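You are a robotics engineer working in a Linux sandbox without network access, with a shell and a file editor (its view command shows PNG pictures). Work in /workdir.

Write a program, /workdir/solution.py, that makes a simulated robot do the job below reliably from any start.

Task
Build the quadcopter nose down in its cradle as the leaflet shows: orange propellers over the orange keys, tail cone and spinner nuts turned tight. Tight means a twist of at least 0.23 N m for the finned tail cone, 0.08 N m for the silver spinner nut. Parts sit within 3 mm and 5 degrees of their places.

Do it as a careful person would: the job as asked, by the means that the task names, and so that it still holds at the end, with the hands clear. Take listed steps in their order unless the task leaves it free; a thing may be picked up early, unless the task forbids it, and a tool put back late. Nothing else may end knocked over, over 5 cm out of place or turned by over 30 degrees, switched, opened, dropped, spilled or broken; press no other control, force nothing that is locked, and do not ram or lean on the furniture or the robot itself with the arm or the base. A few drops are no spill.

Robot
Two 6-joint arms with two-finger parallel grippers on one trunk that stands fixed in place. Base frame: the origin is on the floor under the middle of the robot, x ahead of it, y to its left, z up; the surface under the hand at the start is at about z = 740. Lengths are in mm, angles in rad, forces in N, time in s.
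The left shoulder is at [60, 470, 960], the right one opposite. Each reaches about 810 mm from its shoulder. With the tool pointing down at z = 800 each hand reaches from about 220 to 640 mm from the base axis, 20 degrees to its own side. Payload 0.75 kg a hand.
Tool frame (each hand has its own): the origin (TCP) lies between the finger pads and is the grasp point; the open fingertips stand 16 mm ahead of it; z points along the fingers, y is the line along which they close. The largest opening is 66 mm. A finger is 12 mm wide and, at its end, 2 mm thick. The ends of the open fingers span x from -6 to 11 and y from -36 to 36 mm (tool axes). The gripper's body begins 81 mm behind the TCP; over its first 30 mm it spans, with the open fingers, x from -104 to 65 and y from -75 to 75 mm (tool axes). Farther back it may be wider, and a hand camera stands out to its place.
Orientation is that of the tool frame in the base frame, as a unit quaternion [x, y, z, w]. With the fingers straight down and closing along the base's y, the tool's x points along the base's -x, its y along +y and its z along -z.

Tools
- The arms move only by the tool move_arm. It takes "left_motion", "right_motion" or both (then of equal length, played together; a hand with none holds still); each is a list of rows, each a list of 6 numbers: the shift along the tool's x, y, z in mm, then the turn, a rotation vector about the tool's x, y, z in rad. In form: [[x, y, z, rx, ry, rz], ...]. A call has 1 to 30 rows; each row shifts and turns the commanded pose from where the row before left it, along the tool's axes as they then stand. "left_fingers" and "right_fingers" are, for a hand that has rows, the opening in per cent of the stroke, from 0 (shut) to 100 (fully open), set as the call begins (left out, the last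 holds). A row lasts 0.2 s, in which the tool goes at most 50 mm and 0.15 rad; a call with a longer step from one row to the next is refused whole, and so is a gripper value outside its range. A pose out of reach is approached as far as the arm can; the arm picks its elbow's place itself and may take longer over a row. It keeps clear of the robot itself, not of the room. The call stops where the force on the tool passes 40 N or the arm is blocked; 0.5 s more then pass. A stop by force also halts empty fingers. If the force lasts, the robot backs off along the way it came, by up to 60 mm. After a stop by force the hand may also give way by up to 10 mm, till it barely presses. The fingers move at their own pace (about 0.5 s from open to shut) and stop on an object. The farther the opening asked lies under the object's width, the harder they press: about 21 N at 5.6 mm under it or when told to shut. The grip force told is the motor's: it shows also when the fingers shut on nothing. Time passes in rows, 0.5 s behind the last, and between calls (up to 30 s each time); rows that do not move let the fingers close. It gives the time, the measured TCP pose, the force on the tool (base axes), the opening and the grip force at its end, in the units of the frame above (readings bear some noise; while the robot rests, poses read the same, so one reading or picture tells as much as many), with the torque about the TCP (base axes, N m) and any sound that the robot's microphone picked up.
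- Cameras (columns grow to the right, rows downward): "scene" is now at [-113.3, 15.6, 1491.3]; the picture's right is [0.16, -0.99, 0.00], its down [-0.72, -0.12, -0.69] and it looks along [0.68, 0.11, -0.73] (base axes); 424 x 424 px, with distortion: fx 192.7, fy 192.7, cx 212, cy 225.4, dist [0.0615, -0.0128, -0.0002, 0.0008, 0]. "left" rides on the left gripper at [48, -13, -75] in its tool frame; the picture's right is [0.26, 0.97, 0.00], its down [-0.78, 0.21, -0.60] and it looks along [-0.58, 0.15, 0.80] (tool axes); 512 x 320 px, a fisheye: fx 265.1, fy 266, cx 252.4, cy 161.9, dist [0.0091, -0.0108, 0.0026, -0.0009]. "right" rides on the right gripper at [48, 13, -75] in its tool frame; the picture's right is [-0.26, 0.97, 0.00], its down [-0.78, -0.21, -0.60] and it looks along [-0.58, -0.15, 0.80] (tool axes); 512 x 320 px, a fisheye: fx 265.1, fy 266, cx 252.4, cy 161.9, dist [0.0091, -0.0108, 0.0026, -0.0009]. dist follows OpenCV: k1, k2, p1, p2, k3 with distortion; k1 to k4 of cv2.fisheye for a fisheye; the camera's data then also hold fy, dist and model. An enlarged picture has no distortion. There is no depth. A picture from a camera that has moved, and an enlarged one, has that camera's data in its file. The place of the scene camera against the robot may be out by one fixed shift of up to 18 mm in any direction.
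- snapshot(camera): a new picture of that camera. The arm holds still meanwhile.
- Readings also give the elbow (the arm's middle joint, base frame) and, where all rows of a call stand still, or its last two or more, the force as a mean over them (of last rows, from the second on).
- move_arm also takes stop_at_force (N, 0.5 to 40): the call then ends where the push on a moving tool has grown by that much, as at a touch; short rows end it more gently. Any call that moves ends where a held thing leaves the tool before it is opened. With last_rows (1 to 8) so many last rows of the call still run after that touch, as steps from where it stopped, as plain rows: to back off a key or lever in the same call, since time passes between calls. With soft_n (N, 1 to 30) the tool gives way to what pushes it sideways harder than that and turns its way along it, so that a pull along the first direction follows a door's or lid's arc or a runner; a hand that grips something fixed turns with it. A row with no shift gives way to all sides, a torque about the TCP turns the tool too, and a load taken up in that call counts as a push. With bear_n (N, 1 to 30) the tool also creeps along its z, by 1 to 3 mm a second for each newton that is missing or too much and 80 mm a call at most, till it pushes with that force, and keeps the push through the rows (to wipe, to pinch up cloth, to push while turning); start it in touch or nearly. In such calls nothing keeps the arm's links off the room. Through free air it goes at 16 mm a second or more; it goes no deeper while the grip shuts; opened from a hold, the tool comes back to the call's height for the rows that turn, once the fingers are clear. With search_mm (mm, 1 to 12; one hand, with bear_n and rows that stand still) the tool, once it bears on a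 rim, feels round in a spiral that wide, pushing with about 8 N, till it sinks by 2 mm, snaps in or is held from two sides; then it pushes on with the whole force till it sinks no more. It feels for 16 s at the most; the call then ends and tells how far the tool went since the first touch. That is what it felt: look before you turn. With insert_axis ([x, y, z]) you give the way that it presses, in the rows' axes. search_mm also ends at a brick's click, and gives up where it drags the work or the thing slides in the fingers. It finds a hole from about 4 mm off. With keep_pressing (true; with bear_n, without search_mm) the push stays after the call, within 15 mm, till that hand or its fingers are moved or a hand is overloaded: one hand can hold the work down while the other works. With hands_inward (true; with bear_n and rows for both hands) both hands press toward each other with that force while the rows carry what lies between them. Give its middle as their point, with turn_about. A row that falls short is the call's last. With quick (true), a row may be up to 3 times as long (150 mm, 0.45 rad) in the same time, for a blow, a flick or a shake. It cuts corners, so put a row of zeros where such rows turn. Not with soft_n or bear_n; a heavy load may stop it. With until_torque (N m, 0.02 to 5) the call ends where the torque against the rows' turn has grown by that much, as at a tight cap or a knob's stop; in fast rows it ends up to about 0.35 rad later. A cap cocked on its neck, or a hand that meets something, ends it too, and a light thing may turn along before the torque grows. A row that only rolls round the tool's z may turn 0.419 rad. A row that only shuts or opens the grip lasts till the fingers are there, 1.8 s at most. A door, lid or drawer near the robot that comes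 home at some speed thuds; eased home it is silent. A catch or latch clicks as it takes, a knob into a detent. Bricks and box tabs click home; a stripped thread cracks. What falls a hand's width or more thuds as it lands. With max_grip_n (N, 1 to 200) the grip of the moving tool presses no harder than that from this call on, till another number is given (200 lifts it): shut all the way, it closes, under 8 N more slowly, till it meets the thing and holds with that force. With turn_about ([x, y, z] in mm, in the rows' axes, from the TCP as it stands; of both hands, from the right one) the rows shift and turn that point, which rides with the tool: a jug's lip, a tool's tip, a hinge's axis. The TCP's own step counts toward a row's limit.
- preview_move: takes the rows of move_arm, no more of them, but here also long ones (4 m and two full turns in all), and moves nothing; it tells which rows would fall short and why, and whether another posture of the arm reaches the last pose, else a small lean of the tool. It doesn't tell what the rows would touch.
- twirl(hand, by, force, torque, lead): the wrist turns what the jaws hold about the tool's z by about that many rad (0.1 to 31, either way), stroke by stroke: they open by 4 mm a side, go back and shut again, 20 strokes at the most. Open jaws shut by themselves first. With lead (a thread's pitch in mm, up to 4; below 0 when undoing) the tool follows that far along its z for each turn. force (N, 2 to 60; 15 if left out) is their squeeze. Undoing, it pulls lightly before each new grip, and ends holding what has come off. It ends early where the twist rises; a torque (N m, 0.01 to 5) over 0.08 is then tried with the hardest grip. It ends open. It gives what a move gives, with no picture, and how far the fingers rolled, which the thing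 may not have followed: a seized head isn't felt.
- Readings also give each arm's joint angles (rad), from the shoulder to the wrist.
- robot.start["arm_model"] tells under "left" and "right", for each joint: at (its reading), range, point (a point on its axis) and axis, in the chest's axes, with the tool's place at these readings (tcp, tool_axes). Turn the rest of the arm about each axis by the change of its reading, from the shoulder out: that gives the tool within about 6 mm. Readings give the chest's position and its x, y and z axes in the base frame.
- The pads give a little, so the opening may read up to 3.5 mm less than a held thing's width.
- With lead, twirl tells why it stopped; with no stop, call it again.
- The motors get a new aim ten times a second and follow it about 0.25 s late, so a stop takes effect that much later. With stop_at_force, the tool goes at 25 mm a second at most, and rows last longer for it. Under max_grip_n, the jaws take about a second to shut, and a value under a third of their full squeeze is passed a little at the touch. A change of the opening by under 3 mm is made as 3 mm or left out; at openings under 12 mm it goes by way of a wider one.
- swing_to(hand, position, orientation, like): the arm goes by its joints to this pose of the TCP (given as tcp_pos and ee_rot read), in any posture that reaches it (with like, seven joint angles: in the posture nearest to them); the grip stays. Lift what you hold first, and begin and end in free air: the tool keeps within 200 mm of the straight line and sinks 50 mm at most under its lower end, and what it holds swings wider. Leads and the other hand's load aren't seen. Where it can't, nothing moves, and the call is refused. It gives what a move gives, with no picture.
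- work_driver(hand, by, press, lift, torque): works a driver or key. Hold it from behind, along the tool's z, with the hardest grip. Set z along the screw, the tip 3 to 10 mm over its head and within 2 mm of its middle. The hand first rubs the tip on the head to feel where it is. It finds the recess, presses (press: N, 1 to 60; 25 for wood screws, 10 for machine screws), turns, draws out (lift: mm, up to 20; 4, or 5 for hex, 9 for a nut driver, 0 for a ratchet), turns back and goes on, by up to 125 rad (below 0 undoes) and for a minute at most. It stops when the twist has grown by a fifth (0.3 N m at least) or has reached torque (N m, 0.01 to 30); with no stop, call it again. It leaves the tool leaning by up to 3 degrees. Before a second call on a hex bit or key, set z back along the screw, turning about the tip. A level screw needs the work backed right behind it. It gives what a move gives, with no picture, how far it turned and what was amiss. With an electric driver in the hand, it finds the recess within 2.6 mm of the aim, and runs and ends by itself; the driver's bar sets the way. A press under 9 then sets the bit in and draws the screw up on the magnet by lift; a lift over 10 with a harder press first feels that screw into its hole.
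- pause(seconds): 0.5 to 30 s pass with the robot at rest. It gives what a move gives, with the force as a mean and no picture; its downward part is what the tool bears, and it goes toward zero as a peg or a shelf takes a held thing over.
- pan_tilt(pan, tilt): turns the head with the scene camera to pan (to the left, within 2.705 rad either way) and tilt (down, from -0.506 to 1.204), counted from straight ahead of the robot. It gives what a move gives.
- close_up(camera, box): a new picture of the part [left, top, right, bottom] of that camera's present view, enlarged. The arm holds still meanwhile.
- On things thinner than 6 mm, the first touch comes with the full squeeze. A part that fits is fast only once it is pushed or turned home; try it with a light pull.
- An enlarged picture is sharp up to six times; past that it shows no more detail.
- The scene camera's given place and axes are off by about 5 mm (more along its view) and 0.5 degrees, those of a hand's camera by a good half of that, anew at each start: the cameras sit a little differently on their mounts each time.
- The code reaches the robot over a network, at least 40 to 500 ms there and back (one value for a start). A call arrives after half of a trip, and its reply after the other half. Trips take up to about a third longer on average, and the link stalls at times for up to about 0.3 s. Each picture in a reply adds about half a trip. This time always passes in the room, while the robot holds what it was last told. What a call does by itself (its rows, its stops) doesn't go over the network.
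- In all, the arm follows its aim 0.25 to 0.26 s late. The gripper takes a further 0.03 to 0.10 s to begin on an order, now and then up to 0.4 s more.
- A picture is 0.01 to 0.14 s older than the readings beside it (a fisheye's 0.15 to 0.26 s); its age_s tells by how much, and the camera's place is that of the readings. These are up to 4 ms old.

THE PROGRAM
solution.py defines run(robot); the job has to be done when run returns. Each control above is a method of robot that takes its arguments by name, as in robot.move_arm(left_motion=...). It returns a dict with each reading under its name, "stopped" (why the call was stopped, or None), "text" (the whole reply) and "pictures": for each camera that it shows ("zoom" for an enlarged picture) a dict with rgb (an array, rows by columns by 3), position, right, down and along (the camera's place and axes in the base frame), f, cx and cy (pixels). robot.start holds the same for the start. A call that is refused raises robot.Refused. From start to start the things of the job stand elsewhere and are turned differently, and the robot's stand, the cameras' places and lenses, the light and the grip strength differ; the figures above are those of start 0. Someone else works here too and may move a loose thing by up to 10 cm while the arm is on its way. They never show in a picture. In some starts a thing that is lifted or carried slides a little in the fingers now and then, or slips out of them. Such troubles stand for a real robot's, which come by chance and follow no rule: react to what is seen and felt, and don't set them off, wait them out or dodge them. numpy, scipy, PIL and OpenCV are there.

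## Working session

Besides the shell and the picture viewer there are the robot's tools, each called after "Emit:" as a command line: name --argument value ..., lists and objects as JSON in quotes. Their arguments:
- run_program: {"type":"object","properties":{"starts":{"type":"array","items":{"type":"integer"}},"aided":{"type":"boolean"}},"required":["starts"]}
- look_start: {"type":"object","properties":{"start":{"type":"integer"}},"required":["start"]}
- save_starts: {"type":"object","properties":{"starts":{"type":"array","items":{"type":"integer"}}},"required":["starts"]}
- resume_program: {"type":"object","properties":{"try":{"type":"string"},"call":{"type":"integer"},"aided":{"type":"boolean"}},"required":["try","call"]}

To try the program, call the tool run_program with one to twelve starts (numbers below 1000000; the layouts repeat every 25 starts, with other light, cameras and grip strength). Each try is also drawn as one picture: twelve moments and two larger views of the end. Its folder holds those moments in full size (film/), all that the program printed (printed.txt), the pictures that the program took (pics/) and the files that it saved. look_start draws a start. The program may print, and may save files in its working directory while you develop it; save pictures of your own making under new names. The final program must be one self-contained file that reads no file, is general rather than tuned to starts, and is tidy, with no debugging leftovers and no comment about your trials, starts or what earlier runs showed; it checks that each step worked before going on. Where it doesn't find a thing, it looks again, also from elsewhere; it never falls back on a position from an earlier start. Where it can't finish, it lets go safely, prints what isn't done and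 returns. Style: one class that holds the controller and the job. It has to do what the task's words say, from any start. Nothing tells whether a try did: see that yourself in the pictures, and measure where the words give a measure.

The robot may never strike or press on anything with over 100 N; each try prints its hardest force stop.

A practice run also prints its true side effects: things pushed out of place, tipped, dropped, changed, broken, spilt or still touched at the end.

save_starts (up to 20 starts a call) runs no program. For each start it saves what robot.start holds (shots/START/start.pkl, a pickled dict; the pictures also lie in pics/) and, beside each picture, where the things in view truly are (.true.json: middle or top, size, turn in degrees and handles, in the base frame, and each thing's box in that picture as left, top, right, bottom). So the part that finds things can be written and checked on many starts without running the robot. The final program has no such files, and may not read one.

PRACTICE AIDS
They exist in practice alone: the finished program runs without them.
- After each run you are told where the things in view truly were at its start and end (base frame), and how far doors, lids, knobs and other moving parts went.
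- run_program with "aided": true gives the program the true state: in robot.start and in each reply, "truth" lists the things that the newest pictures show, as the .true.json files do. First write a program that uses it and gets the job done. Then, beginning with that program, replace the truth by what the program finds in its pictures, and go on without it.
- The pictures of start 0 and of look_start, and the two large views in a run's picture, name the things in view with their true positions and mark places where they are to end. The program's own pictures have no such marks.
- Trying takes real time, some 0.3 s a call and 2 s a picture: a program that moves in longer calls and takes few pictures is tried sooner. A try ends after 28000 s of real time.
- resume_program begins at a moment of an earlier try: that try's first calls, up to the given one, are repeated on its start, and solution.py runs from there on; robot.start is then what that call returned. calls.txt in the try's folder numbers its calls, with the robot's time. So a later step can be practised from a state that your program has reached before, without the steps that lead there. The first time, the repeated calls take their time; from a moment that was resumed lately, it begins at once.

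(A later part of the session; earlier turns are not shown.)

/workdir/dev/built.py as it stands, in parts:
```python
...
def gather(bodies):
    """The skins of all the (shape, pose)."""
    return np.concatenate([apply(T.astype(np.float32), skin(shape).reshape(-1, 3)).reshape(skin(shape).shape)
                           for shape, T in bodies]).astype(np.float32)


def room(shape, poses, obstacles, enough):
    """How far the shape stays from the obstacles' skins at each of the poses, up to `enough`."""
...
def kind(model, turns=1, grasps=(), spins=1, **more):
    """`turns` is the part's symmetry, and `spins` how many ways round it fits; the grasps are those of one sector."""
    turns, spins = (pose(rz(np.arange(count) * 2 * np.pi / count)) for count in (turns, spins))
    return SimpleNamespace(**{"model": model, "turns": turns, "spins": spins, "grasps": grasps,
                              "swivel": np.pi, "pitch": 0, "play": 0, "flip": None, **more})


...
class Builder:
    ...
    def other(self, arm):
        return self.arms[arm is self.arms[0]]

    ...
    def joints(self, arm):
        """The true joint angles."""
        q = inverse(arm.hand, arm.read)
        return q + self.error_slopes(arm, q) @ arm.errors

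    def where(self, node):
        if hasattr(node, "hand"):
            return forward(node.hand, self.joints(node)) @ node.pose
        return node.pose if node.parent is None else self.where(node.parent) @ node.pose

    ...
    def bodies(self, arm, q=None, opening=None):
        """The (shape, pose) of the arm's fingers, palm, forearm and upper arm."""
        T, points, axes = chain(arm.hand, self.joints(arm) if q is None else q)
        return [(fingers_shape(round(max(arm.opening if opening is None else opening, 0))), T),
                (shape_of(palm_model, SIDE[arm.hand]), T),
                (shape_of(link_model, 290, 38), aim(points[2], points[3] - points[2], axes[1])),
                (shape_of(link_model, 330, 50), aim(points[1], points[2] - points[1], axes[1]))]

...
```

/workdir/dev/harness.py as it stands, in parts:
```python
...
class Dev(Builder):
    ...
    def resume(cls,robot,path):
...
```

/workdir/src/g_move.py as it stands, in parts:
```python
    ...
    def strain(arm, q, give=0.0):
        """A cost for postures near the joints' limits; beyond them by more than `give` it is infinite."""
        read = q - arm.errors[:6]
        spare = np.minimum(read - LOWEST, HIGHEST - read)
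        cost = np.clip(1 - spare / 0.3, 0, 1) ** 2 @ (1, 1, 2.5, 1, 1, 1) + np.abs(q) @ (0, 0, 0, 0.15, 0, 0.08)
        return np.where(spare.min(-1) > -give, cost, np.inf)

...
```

```bash
cd /workdir/dev; cat > t51.py <<'E'
from harness import *
for n in sys.argv[2:]:
  b=Dev.resume(None,f'/workdir/runs/{sys.argv[1]}/ck_{n}.pkl'); b.setbacks=0
  for arm in b.arms:
    q=b.joints(arm); T=b.where(arm); print(n,arm.hand,'q',q,'tcp',T[:3,3],'z',T[:3,2],'x',T[:3,0],'open',arm.opening,'strain',b.strain(arm,q))
    near=[]
    for t in b.things:
      for name,body in zip(('fing','palm','fore','upper'),b.bodies(arm)):
        c=room(body[0],body[1][None],gather([(t.shape,b.where(t))]),20)[0]
        if c<20: near.append(f'{name}-{t.kind[:6]} {c:.1f}')
    for name,body in zip(('fing','palm','fore','upper'),b.bodies(arm)):
        c=room(body[0],body[1][None],gather(b.bodies(b.other(arm))),40)[0]
        if c<40: near.append(f'{name}-other {c:.1f}')
    print('    ',near)
E
python3 t51.py 050_start17 t2 t3 t4 t5; python3 - <<'E'
import pickle,numpy as np
np.set_printoptions(precision=2,suppress=True,linewidth=200)
print(open('/workdir/src/a_geometry.py').read().split('HANDS')[1][:900])
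E
ls ../runs/050_start17/film; python3 fits.py 50:17 4 0.8 462-477
```

```text
t2 left q [ 0.24 -0.62  1.94 -0.06  1.58  0.23] tcp [ 269.56  431.61 1120.64] z [ 0.24  0.   -0.97] x [-0.97 -0.   -0.24] open 65.9 strain 0.027835710565431354
     []
t2 right q [0.8  0.79 0.85 0.12 0.7  3.  ] tcp [534.66  41.38 969.63] z [ 0.44  0.57 -0.69] x [0.44 0.53 0.72] open 26.3 strain inf
     ['fing-cone 0.2', 'palm-cone 17.3', 'palm-wing 14.5', 'fing-wing 10.6', 'palm-orange 16.0', 'fing-white  10.0', 'fing-nut 3.4']
t3 left q [ 0.24 -0.62  1.94 -0.06  1.58  0.23] tcp [ 269.56  431.61 1120.64] z [ 0.24  0.   -0.97] x [-0.97 -0.   -0.24] open 65.9 strain 0.027835710565431354
     []
t3 right q [0.8  0.76 0.92 0.13 0.61 2.99] tcp [535.28  41.73 973.64] z [ 0.47  0.59 -0.65] x [0.42 0.5  0.76] open 26.3 strain inf
     ['fing-cone 0.4', 'palm-cone 16.6', 'palm-wing 11.3', 'fing-wing 12.3', 'palm-orange 12.4', 'fing-white  12.2', 'fing-nut 4.4']
t4 left q [ 0.24 -0.62  1.94 -0.06  1.58  0.23] tcp [ 269.56  431.71 1120.54] z [ 0.24  0.   -0.97] x [-0.97 -0.   -0.24] open 65.9 strain 0.027769834857672697
     []
t4 right q [0.81 0.73 0.99 0.11 0.51 2.94] tcp [536.17  43.24 981.23] z [ 0.51  0.61 -0.6 ] x [0.34 0.5  0.8 ] open 25.9 strain inf
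     ['fing-cone 0.6', 'palm-cone 14.4', 'palm-wing 8.0', 'fing-wing 15.0', 'palm-orange 9.5', 'fing-white  19.2', 'fing-nut 7.0']
t5 left q [ 0.24 -0.62  1.94 -0.06  1.58  0.23] tcp [ 269.56  431.71 1120.54] z [ 0.24  0.   -0.97] x [-0.97 -0.   -0.24] open 65.9 strain 0.027769834857672697
     []
t5 right q [0.81 0.7  1.04 0.13 0.43 2.93] tcp [536.72  42.43 986.33] z [ 0.53  0.63 -0.56] x [0.32 0.47 0.82] open 25.9 strain inf
     ['fing-cone 2.0', 'palm-cone 14.8', 'palm-wing 6.5', 'fing-wing 18.8', 'palm-orange 8.0', 'fing-nut 9.4']
 = ("left", "right")
SIDE = {"left": -1, "right": 1}
UPPER_ARM, FOREARM, WRIST_TO_TCP = np.array([60.0, 0, 300]), 300.0, 199.75
LOWEST = np.array([-1.3, -1.2, 0.32, -2.9, 0.2, -2.93])     # joint limits, with the wrist always bent one way
HIGHEST = np.array([2.0, 1.19, 2.95, 2.9, 2.1, 2.93])
STROKE = 66.0


def shoulder(hand):
    return np.array([60.0, -470.0 * SIDE[hand], 960.0])


def chain(hand, q):
    """The tool's pose, and a point on each joint's axis with its direction, for joint angles (..., 6)."""
    q, s = np.moveaxis(np.asarray(q, float), -1, 0), SIDE[hand]
    R1 = rz(s * q[0])
    R3 = R1 @ ry(q[1] + q[2] - np.pi / 2)
    R4 = R3 @ rx(s * q[3])
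    R6 = R4 @ ry(q[4]) @ rx(s * q[5])
    elbow = shoulder(hand) + R1 @ ry(q[1]) @ UPPER_ARM
    wrist = elbow + R3[..., 0] * FOREARM
    base = shoulder(hand) + 0 * elbow
    return (pose(R6 @ ry(np.pi / 2), wrist + R6[..., 0] * W
00_0s.png
01_79s.png
02_180s.png
03_295s.png
04_569s.png
05_877s.png
06_1208s.png
07_1487s.png
08_2041s.png
09_2515s.png
10_3274s.png
11_3501s.png
```

View /workdir/v/a.png

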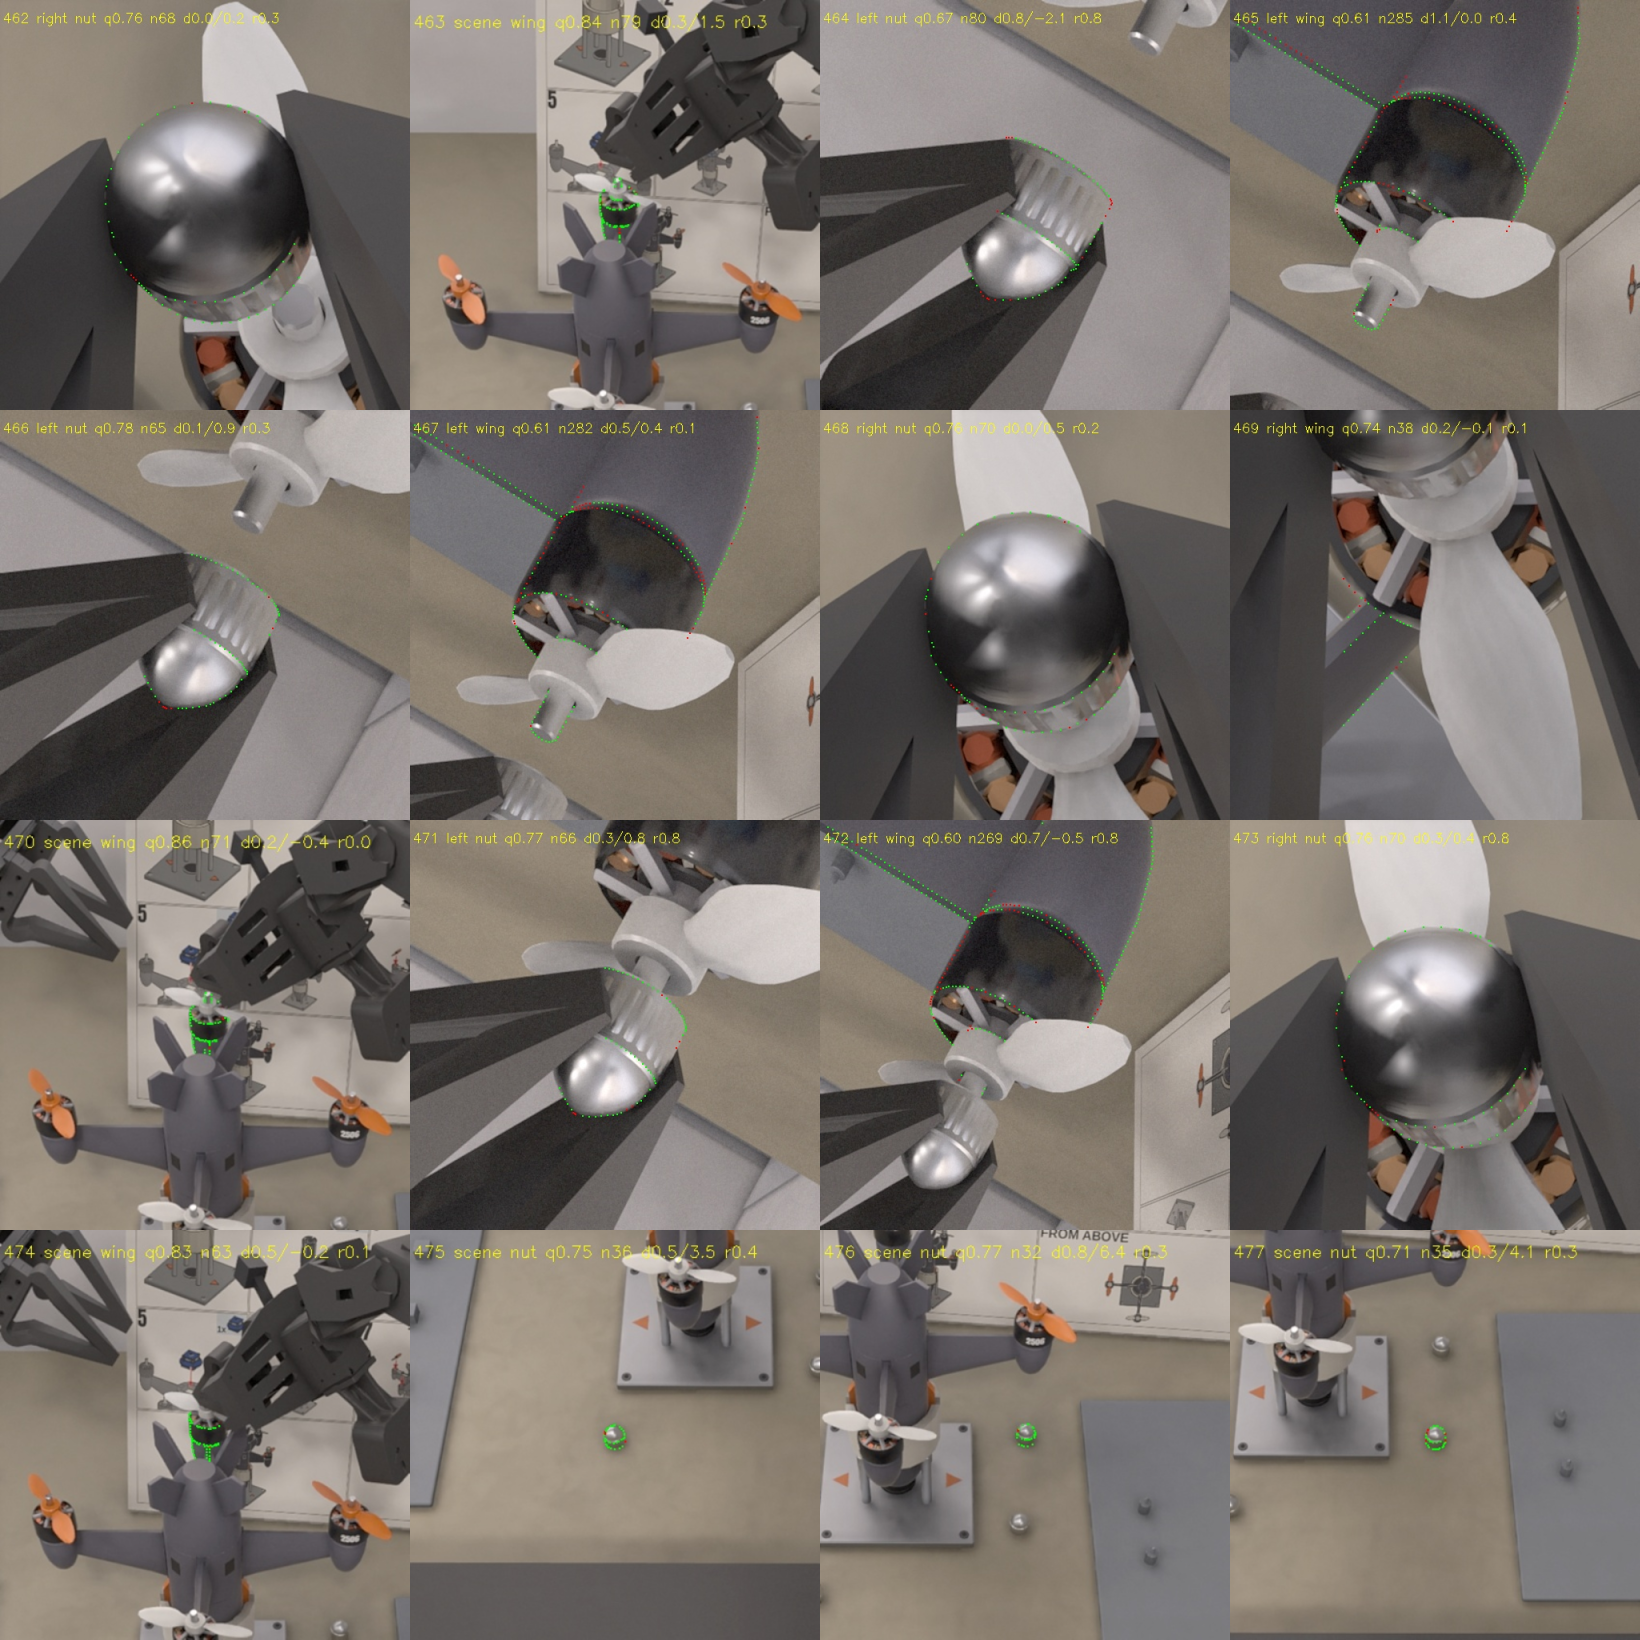

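```bash
cd /workdir; ls; wc -l src/*.py; ls runs | tail -20; ls dev | head -100
```

```text
dev
fits
pics
runs
shots
solution.py
src
start0
v
    22 src/_head.py
   169 src/a_geometry.py
   190 src/b_shapes.py
   182 src/c_parts.py
   157 src/c_zkinds.py
   336 src/d_vision.py
   146 src/e_estimate.py
   174 src/f_see.py
   260 src/f_zfind.py
   220 src/g_move.py
   125 src/h_plan.py
   215 src/i_handle.py
   195 src/j_build.py
   221 src/k_screw.py
   190 src/l_job.py
  2802 total
047_start3
048_start3
049_start13
049_start20
049_start21
049_start23
049_start3
049_start5
049_start6
049_start7
049_start8
050_start12
050_start13
050_start15
050_start16
050_start17
050_start18
050_start19
050_start24
050_start46
__pycache__
bot.py
build.py
built.py
cal1.py
cal12.pkl
cal2.py
cal3.py
core.py
drop.py
ed.py
fits
fits.py
harness.py
kin.py
log.sh
mock.py
models.py
mont.py
params.json
shapefit.py
show.py
strokes.py
sv.py
t1.py
t10.py
t11.py
t12.py
t13.py
t14.py
t15.py
t16.py
t17.py
t18.py
t19.py
t2.py
t20.py
t21.py
t22.py
t23.py
t24.py
t25.py
t26.py
t27.py
t28.py
t29.py
t3.py
t30.py
t31.py
t32.py
t33.py
t34.py
t35.py
t36.py
t37.py
t38.py
t39.py
t4.py
t40.py
t41.py
t42.py
t43.py
t44.py
t45.py
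t46.py
t47.py
t48.py
t49.py
t5.py
t50.py
t51.py
t6.py
t7.py
t8.py
t9.py
two.sh
worlds
```

```bash
cd /workdir; cat src/g_move.py src/i_handle.py
```

```text
    # ---- moving

    def call(self, name, **arguments):
        reply = getattr(self.robot, name)(**arguments)
        self.take_readings(reply)
        return reply

    def aims(self, arm, q):
        """The joint angles that the robot has to be told for these true ones, but for friction."""
        read = q - self.error_slopes(arm, q) @ arm.errors
        return read - SAG * weight_torques(arm.hand, read)

    def anchor(self, arm, lost=False):
        """Makes the commanded pose a known one, where the arm stands."""
        q = self.aims(arm, self.joints(arm))
        T = forward(arm.hand, q)
        try:
            self.call("swing_to", hand=arm.hand, position=T[:3, 3].tolist(),
                      orientation=Rotation.from_matrix(T[:3, :3]).as_quat().tolist(), like=np.insert(q, 2, 0).tolist())
        except self.robot.Refused:
            T = T if lost else arm.command
        arm.command = T

    def send(self, arm, aims, opening=None, **options):
        """Takes the commanded pose through these poses, one to a row."""
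        rows = []
        for T in aims:
            for left in range(int(stride(gap(arm.command, T)) / 46) + 1, 0, -1):
                rows.append(gap(arm.command, T) / left)
                arm.command = arm.command @ step(rows[-1])
        if opening is not None:
            options[arm.hand + "_fingers"] = float(np.clip(100 * opening / STROKE, 0, 100))
        for first in range(0, len(rows), 30):
            motion = {arm.hand + "_motion": np.round(rows[first:first + 30], 9).tolist()}
            reply = self.call("move_arm", **motion, **options)
            if reply["stopped"]:
                self.anchor(arm, lost=True)
                raise Setback(f"the {arm.hand} arm was stopped: {reply['stopped']}")
        return reply

    def follow(self, arm, path, opening=None, free=True, **options):
        """Moves through true joint angles, one to a row, and aims beyond them by the joints' sag and friction.

        In free air it learns how far each joint's aim has to lead, either way, from the miss that shows at the tool."""
        path = np.array(path)
        ways = np.clip(np.diff(path, axis=0, prepend=[self.joints(arm)]) / 0.0006, -1, 1)
        shares = np.stack([1 - ways, 1 + ways], 1) / 2
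        aims = self.aims(arm, path) + (shares * arm.leads).sum(1)
        reply = self.send(arm, forward(arm.hand, aims), opening, **options)
        J = jacobian(arm.hand, path[-1], self.where(arm)[:3, 3]) * np.repeat((1, 200), 3)[:, None]
        miss = np.linalg.solve(J.T @ J + 40 ** 2 * np.eye(6), J.T @ J @ (path[-1] - self.joints(arm)))
        if free and np.abs(miss).max() > 0.02:
            self.anchor(arm)
            arm.leads -= arm.leads.mean(0) / 2
        elif free and aims[-1, 2] > STRETCHED:
            arm.leads += miss * (0.1 + 0.25 * shares[-1] * np.abs(ways[-1]))
            half = np.clip((arm.leads[1] - arm.leads[0]) / 2, 0.5 * FRICTION, 1.6 * FRICTION)
            arm.leads = np.clip(0.97 * arm.leads.mean(0), -0.012, 0.012) + [-half, half]
        return reply

    def nudge(self, arm, by, rows=2):
        """Shifts the aim by a vector of the base frame; rows that do not turn keep the tool best on its line."""
        self.send(arm, [pose(p=by * k / rows) @ arm.command for k in range(1, rows + 1)])

    def set_fingers(self, arm, opening, **options):
        return self.call("move_arm", **{arm.hand + "_motion": [[0] * 6],
                                        arm.hand + "_fingers": float(np.clip(100 * opening / STROKE, 0, 100))}, **options)

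    @staticmethod
    def strain(arm, q, give=0.0):
        """A cost for postures near the joints' limits; beyond them by more than `give` it is infinite."""
        read = q - arm.errors[:6]
        spare = np.minimum(read - LOWEST, HIGHEST - read)
        cost = np.clip(1 - spare / 0.3, 0, 1) ** 2 @ (1, 1, 2.5, 1, 1, 1) + np.abs(q) @ (0, 0, 0, 0.15, 0, 0.08)
        return np.where(spare.min(-1) > -give, cost, np.inf)

    def obstacles(self, arm=None, but=(), ghosts=()):
        """The skins of the things, but for some, and of the ghosts.

        For an arm, its load does not count, but the other arm does, also along the way that this has yet to go."""
        bodies = [(thing.shape, self.where(thing)) for thing in self.things if thing not in [*but, arm and arm.held]]
        for q in (None, *self.other(arm).way) if arm else ():
            bodies += self.bodies(self.other(arm), q)
        return gather([*bodies, *ghosts, (shape_of(stand_model), np.eye(4))])

    def margin(self, arm):
        """The clearance for free moves, which is wider while the arm's errors are little known."""
        J = self.slopes(arm)[:3]
        return 14 + 2.5 * np.sqrt(np.linalg.eigvalsh(J @ self.P @ J.T)[-1])

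    @staticmethod
    def clearance(arm, q, obstacles, enough, opening, load=None, floor=TABLE):
        """How far the gripper, the forearm and the load (shape, pose in the hand) stay from table and obstacles."""
        T, points, axes = chain(arm.hand, q)
        forearm = pose(np.stack([axes[:, 1], np.cross(SIDE[arm.hand] * axes[:, 3], axes[:, 1]),
                                 SIDE[arm.hand] * axes[:, 3]], 2), points[:, 2])
        bodies = [(fingers_shape(round(max(opening, 0))), T), (shape_of(palm_model, SIDE[arm.hand]), T),
                  (shape_of(link_model, 290, 38), forearm)] + ([(load[0], T @ load[1])] if load else [])
        bracket = apply(inv(forearm) @ T, (-88, 0, -135))
        out = np.where((bracket[:, 2] < 290) & (np.hypot(bracket[:, 0], bracket[:, 1]) < 80), -1.0, enough)
        for shape, poses in bodies:
            out = np.minimum(out, (poses[:, 2, :3] @ shape.corners.T).min(1) + poses[:, 2, 3] - floor)
        for shape, poses in bodies:
            out[out > 0] = np.minimum(out[out > 0], room(shape, poses[out > 0], obstacles, enough))
        return out

    def apart(self, arm, q, postures, first=0):
        """Whether the robot, which goes by the angles that it is told, takes the arm to be clear of the other one's
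        bodies, from the `first` on, in all those postures."""
        other = self.other(arm)
        bodies = [body for each in postures for body in self.bodies(other, self.aims(other, each))[first:]]
        return self.clearance(arm, self.aims(arm, q), gather(bodies), 22, STROKE, floor=0) >= 22

    @staticmethod
    def load(arm):
        return arm.held and (arm.held.shape, arm.held.pose)

    def route(self, arm, goal, opening, care):
        """A clear path of joint angles to the goal, by a road map whose roads are checked as they are needed."""
        obstacles, margin = self.obstacles(arm), care * self.margin(arm)
        clear = functools.partial(self.clearance, arm, obstacles=obstacles, enough=margin, opening=opening,
                                  load=self.load(arm))
        ends = np.array([self.joints(arm), goal])
        end_poses, end_room = forward(arm.hand, ends), clear(ends)

        def snag(a, b):
            q = np.linspace(a, b, 4 + int(np.abs(b - a) @ (600, 600, 450, 200, 200, 110) / 14))
            away = cdist(forward(arm.hand, q)[:, :3, 3], end_poses[:, :3, 3])
            needed = np.minimum(margin, (np.minimum(end_room, margin) - 1.5 + 0.08 * away).min(1))
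            for first in (2, 0, 1, 3):
                if (lack := needed[first::4] - clear(q[first::4])).max() > 0:
                    return q[first::4][lack.argmax()]
            return None

        if np.isinf(self.strain(arm, goal, GIVE)):
            return None
        if snag(*ends) is None:
            return ends
        raised = [shift(0, 0, up) @ T @ shift(0, 0, -back) for T in end_poses
                  for up, back in itertools.product((0, 40, 90, 160, 240), (0, 50, 110))]
        raised += [shift(*aside, up) @ T for T in end_poses for up, far in ((0, 45), (10, 100), (170, 100))
                   for aside in circle(far, 0, 8)[:, :2]]
        drawn_in = [q - (outward, back, -back / 2, 0, 0, 0) for q in ends
                    for outward, back in itertools.product((0.25, 0.6), (0, 0.35, 0.7))]
        between = ends[0] + self.rng.uniform(0, 1, (90, 1)) * (ends[1] - ends[0])
        stops = np.vstack([inverse(arm.hand, np.array(raised)), drawn_in,
                           between + self.rng.normal(size=(90, 6)) * 0.3 - (0.1, 0.3, 0.2, 0, 0, 0)])
        stops = stops[np.isfinite(self.strain(arm, stops))]
        stops = np.vstack([ends, stops[clear(stops) >= min(margin, end_room.min() + 5)]])
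        scale, checked = np.array([3, 3, 2, 1, 1, 0.7]), set()
        spans = cdist(stops * scale, stops * scale) + 1e-6
        lengths = spans ** 1.1 + 0.25
        for _ in range(round(100 / care)):
            before, way = dijkstra(lengths, indices=1, return_predecessors=True)[1], [0]
            while way[-1] > 1 or len(way) == 1:
                way.append(before[way[-1]])
            if way[-1] < 0:
                return None
            for a, b in zip(way, way[1:]):
                if (a, b) not in checked and (q := snag(stops[a], stops[b])) is not None:
                    squares = np.square((stops - q) * scale).sum(1)[:, None]
                    along = (squares - squares.T + spans ** 2) / (2 * spans)
                    passing = squares - along ** 2 + (along - along.clip(0, spans)) ** 2
                    lengths += 0.5 * np.exp(-passing / 0.15) * (lengths > 0)      # roads that pass near by are suspect
                    lengths[a, b] = lengths[b, a] = 0
                    break
                checked.add((a, b))
            else:
                return stops[way]
        return None

    def travel(self, arm, goal, opening=None, care=1.0):
        """Goes to a posture through free air, gently at the ends and corners. Tells whether there was a way."""
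        corners = self.route(arm, goal, max(arm.opening, opening or 0), care)
        if corners is None:
            return False
        path = []
        for a, b in zip(corners, corners[1:]):
            poses = forward(arm.hand, np.linspace(a, b, 9))
            length = max(sum(stride(gap(A, B)) for A, B in zip(poses, poses[1:])), 230 * np.abs(b - a).max())
            path.extend(a + (b - a) * eased(length / 38)[:, None])
        self.follow(arm, path, opening)
        return True

    def slide(self, arm, T, speed=8.0, **options):
        """Takes the tool straight to a pose, by so many mm a row."""
        start = self.where(arm)
        v = gap(start, T)
        shares = np.linspace(0, 1, 2 + int(stride(v) / speed))[1:]
        path = inverse(arm.hand, np.array([start @ step(v * share) for share in shares]) @ inv(arm.pose))
        if np.linalg.norm(v[3:]) > 0.45 or np.isinf(self.strain(arm, path, GIVE + 0.03)).any():
            raise Setback(f"the {arm.hand} arm does not reach")
        return self.follow(arm, path, **options)

    def settle(self, arm, T, point, within):
        """Corrects the tool's pose till a point that rides with it stands, seen from above, where T puts it.

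        Shoulder and elbow move in jerks, so small corrections are left to the other joints."""
        for left in range(3, -1, -1):
            q, now = self.joints(arm), self.where(arm)
            miss = np.r_[apply(T, point) - apply(now, point), rlog(T[:3, :3] @ now[:3, :3].T)]
            if np.hypot(*miss[:2]) < within and abs(miss[2]) < 1.2 + within and np.linalg.norm(miss[3:]) < 0.015 + 0.007 * within:
                return True
            weights = 1 / np.array([0.1, 0.1, 0.6, 0.008, 0.008, 0.008])
            J, best = jacobian(arm.hand, q, apply(now, point)) * weights[:, None], np.inf
            for moving in ([0, 3, 4, 5], [0, 1, 3, 4, 5], [0, 2, 3, 4, 5], [0, 1, 2, 3, 4, 5]):
                A = J[:, moving]
                turn = np.linalg.solve(A.T @ A + 1e4 * np.eye(len(moving)), A.T @ (miss * weights))
                cost = np.sum((A @ turn - miss * weights) ** 2) + 2.5 * len(moving)
                if cost < best:
                    best, change = cost, np.eye(6)[:, moving] @ turn
            if left:
                self.follow(arm, [q + change])
        return False

    def park(self, arm):
        rest = inverse(arm.hand, aim((270, -430 * SIDE[arm.hand], 1120), (0.25, 0, -1), -X))
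        if np.abs(self.joints(arm) - rest).max() > 0.15 and not any(self.travel(arm, rest, care=care) for care in CARES):
            raise Setback(f"the {arm.hand} arm finds no way to its rest")

    # ---- handling

    def reach(self, arm, T, opening=None):
        """Travels to a pose of the tool; the other arm makes way if need be."""
        goal, other = inverse(arm.hand, T), self.other(arm)
        body = gather(self.bodies(other))
        if other.held is None and self.clearance(arm, goal[None], body, 55, STROKE, self.load(arm), floor=0) < 55:
            self.park(other)
        for care in CARES:
            if self.travel(arm, goal, opening, care):
                return
            if other.held is None:
                self.park(other)
        raise Setback(f"the {arm.hand} arm finds no way")

    def grip(self, arm, thing, turn, number):
        """Closes in on the part under the eye of the hand's camera, and shuts the fingers on it."""
        grasps = grasps_of(thing.kind)
        grasp, width = grasps.poses[turn, number], grasps.widths[number]
        point = np.array([PAD_X, 0, FINGERTIP - grasps.depths[number]])
        planned = self.where(thing) @ grasp
        self.reach(arm, planned @ shift(0, 0, -45), min(width + SPARE, STROKE))
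        for back in (16, 0):
            if self.look(arm.camera, thing, slack=spread(4, 6)) is False and back:
                thing.sure = False
                raise Setback(f"the {thing.kind} is not where it was")
            if len(KINDS[thing.kind].turns) > 12:      # a round part shows no heading
                thing.pose = thing.pose @ pose(rz(gap(self.where(thing), planned @ inv(grasp))[5]))
            if stride(gap(planned, self.where(thing) @ grasp) * (1, 1, 1, 0.2, 0.2, 0.2)) > 8:
                raise Setback(f"the {thing.kind} has moved")
            self.slide(arm, self.where(thing) @ grasp @ shift(0, 0, -back))
        if not any(self.settle(arm, self.where(thing) @ grasp, point, within) for within in (1, 2.2, 4)):
            raise Setback(f"the fingers do not come round the {thing.kind}")
        self.set_fingers(arm, 0)
        self.say('grip', thing.kind, 'width', width, arm.opening, gap(self.where(thing) @ grasp, self.where(arm)) * (1, 1, 1, 57, 57, 57))  # DEV
        if not -5.5 < arm.opening - width < 4:
            self.set_fingers(arm, min(max(width, arm.opening) + SPARE, STROKE))
            thing.sure = False
            raise Setback(f"the fingers missed the {thing.kind}")
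        arm.contact, arm.loose = point, grasps.costs[number] >= LOOSE

    def take_along(self, arm, thing):
        """From now on the part rides with the hand, the point where it is gripped midway between the fingers."""
        self.attach(thing, arm)
        arm.held, arm.grip_width, contact = thing, arm.opening, apply(inv(thing.pose), arm.contact)
        A = adjoint(pose(thing.pose[:3, :3].T, contact))
        self.loosen(thing, A @ spread((0.7, 2, 0.7), (2, 3, 2)) @ A.T)

    @staticmethod
    def slip(arm):
        """How the held part may have slid and swivelled in the fingers."""
        A = adjoint(inv(arm.held.pose) @ pose(p=arm.contact))
        return A @ spread((3, 1.5, 3), (7, 10, 7) if arm.loose else (3, 10, 3)) @ A.T

    @staticmethod
    def check_grip(arm):
        if arm.opening < arm.grip_width - 3:
            raise Setback(f"the {arm.held.kind} has slipped out")

    def check_hold(self, arm):
        """Makes sure that the part is still between the fingers, and sees how."""
        self.check_grip(arm)
        return self.look(arm.camera, arm.held, slack=self.slip(arm))

    def let_go(self, arm):
        self.attach(arm.held, None)
        self.loosen(arm.held, spread(1, 2))
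        arm.held = None
        self.set_fingers(arm, min(arm.grip_width + SPARE, STROKE))

    def back_off(self, arm, by=45):
        self.slide(arm, self.where(arm) @ shift(0, 0, -by), 12)

    def lift(self, arm):
        """Takes the hand straight up; from under something, it first goes aside."""
        start, obstacles, best = self.where(arm), self.obstacles(arm), -np.inf
        for aside in np.vstack([0 * Z, *(circle(far, 0, 16) for far in (25, 55, 90))]):
            way = np.vstack([np.linspace(5 * Z, 5 * Z + aside, 10), np.linspace(aside + 10 * Z, aside + LIFT * Z, 8)])
            q = inverse(arm.hand, pose(p=way) @ start)
            if np.isfinite(self.strain(arm, q, GIVE)).all():
                spare = self.clearance(arm, q, obstacles, 4, arm.opening, self.load(arm))
                straight = not aside.any() and spare.min() > min(spare[0], 2) - 1
                worth = np.inf if straight else spare.min() + spare.mean() - 0.004 * np.linalg.norm(aside)
                if worth > best and (straight or spare[1:].min() > 0):
                    best, corners = worth, way[[0, 9, -1] if aside.any() else [-1]]
                if straight:
                    break
        if best == -np.inf:
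            self.nudge(arm, LIFT * Z, 10)
            return self.anchor(arm)
        for corner in corners:
            self.slide(arm, pose(p=corner) @ start, 10 if best == np.inf else 5)

    def lower(self, arm, point, level, patience=6.5):
        """Lowers a point that rides with the tool to a level, unless it lags behind the aim by `patience`."""
        height, lag = apply(self.where(arm), point)[2] - level, 0
        while height > 1 and lag < patience:
            by = np.clip(height / 2, min(max(height, 2), 3), 6)
            self.nudge(arm, -by * Z, 1 + int(by / 2.5))
            before, height = height, apply(self.where(arm), point)[2] - level
            lag = max(0, 0.9 * lag + by - (before - height))
        self.say(f'   lower left {height:.1f} lag {lag:.1f}')  # DEV

    def pick(self, thing, side, turn, number):
        arm = self.arms[side]
        self.grip(arm, thing, turn, number)
        self.take_along(arm, thing)
        self.lift(arm)
        self.check_hold(arm)

    def put_down(self, arm, place):
        thing = arm.held
        self.reach(arm, shift(0, 0, LIFT) @ place @ inv(thing.pose))
        self.check_hold(arm)
        self.slide(arm, shift(0, 0, 6) @ place @ inv(thing.pose), 6)
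        lowest = apply(self.where(thing), thing.shape.corners)[:, 2].argmin()
        self.lower(arm, apply(thing.pose, thing.shape.corners[lowest]), apply(place, thing.shape.corners)[:, 2].min() - 0.7, 4)
        self.let_go(arm)
        self.back_off(arm)
        thing.sure = bool(self.look(arm.camera, thing, slack=spread(4, 6), least=0.6))

    def hand_over(self, giver, plan):
        taker, thing = self.other(giver), giver.held
        self.reach(giver, forward(giver.hand, plan.posture))
        self.check_hold(giver)
        if self.inspect(thing, [taker], taker, 1.0, slack=self.slip(giver)) is False:
            raise Setback(f"the {thing.kind} is not seen in the hand")
        self.grip(taker, thing, plan.turn, plan.number)
        self.take_along(taker, thing)
        giver.held = None
        self.set_fingers(giver, min(giver.grip_width + SPARE, STROKE))
        self.back_off(giver)
        self.look(giver.camera, thing, slack=self.slip(taker))
        self.check_hold(taker)

    def holder(self, thing):
        return next((arm for arm in self.arms if arm.held is thing), None)

    def pick_for(self, thing, final, relay):
        """Picks the part up with the grasp from which the whole way costs least, given each grasp's `final` cost."""
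        grasps = grasps_of(thing.kind)
        rough = self.pick_costs(thing, fine=0) + np.minimum(final, final.min() + 5)[:, None]
        arm = self.arms[rough.min((1, 2)).argmin()] if np.isfinite(rough).any() else self.nearest_arm(self.middle(thing))
        self.make_way(self.other(arm), self.middle(thing))
        if self.inspect(thing, [arm], within=1.0, slack=spread(4, 6)) is False:
            thing.sure = False
            raise Setback(f"the {thing.kind} is not where it was")
        self.weigh_down(thing)
        picks = self.pick_costs(thing)
        if np.isinf(picks.min()):
            raise Setback(f"no hand gets at the {thing.kind}")
        picks += self.rng.uniform(0, 0.2 + 0.5 * self.setbacks, picks.shape)
        totals = picks + final[:, None]
        for side, arm in enumerate(self.arms):
            order = np.argsort(picks[side].min(0))
            for number in order[:9:2] if totals.min() > picks[side].min() + final[1 - side].min() + 3 else ():
                turn = picks[side, :, number].argmin()
                if np.isfinite(picks[side, turn, number]):
                    swap = self.exchange(arm, thing, grasps.poses[turn, number], grasps.widths[number], final[1 - side])
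                    totals[side, turn, number] = min(totals[side, turn, number], picks[side, turn, number] + swap.cost + 2)
        if totals.min() > picks.min() + final.min() + 8:
            totals = np.minimum(totals, picks + np.minimum(relay().costs, 50)[:, None])
        self.say('pick_for', thing.kind, picks.min((1, 2)), final.min(1), totals.min((1, 2)))  # DEV
        self.pick(thing, *np.unravel_index(totals.argmin(), totals.shape))

    def swap_hands(self, arm, costs):
        """Plans the best handover, given the costs of each arm's grasps; if none leads on, any that changes the grasp."""
        thing, onward = arm.held, costs[self.arms.index(self.other(arm))]
        swap = self.exchange(arm, thing, inv(thing.pose), arm.grip_width, onward)
        if np.isinf(swap.cost):
            swap = self.exchange(arm, thing, inv(thing.pose), arm.grip_width, self.rng.uniform(15, 17, len(onward)))
        return swap

    def fetch(self, thing, seat):
        """Gets the part into a hand that can fit it as it holds it; by way of the other hand or the table, if need be.

        Gives the arm, and turns the seat the way round that suits it."""
        later = self.spin_costs(thing, seat)
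        final = self.seat_costs(thing, seat, later)
        if np.isinf(final.min()):
            raise Setback(f"no hand reaches the seat of the {thing.kind}")
        relay = functools.cache(lambda: self.relay(thing, final, self.obstacles(but=[thing])))
        for tried in range(8):
            if self.holder(thing) is None:
                self.pick_for(thing, final, relay)
            arm = self.holder(thing)
            cost, spin = self.best_spin(arm, seat, later)
            self.say('fetch', arm.hand, cost, arm.loose)  # DEV
            if cost < final.min() + 5 + 2 * tried and not arm.loose:
                seat.pose = seat.pose @ spin
                return arm
            swap = self.swap_hands(arm, final)
            cost, place = self.best_place(arm, relay()) if swap.cost > final.min() + 8 else (np.inf, None)
            self.say('  swap', swap.cost, 'relay', cost)  # DEV
            if cost < swap.cost:
                self.put_down(arm, place)
            elif np.isfinite(swap.cost):
                self.hand_over(arm, swap)
        raise Setback(f"no way is found to hold the {thing.kind} for its seat")

    def move_aside(self, thing, obstacles):
        """Puts the part where it will be well to hand among those obstacles."""
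        self.say('move_aside', thing.kind, self.middle(thing))  # DEV
        relay = self.relay(thing, np.tile(np.where(grasps_of(thing.kind).costs < LOOSE, 0, 4), (2, 1)), obstacles)
        if self.holder(thing) is None:
            self.pick_for(thing, np.minimum(relay.costs, 50), lambda: relay)
        for _ in range(4):
            arm = self.holder(thing)
            cost, place = self.best_place(arm, relay)
            if np.isfinite(cost):
                return self.put_down(arm, place)
            if np.isfinite((swap := self.swap_hands(arm, relay.costs)).cost):
                self.hand_over(arm, swap)
        raise Setback(f"no place is found for the {thing.kind}")
```

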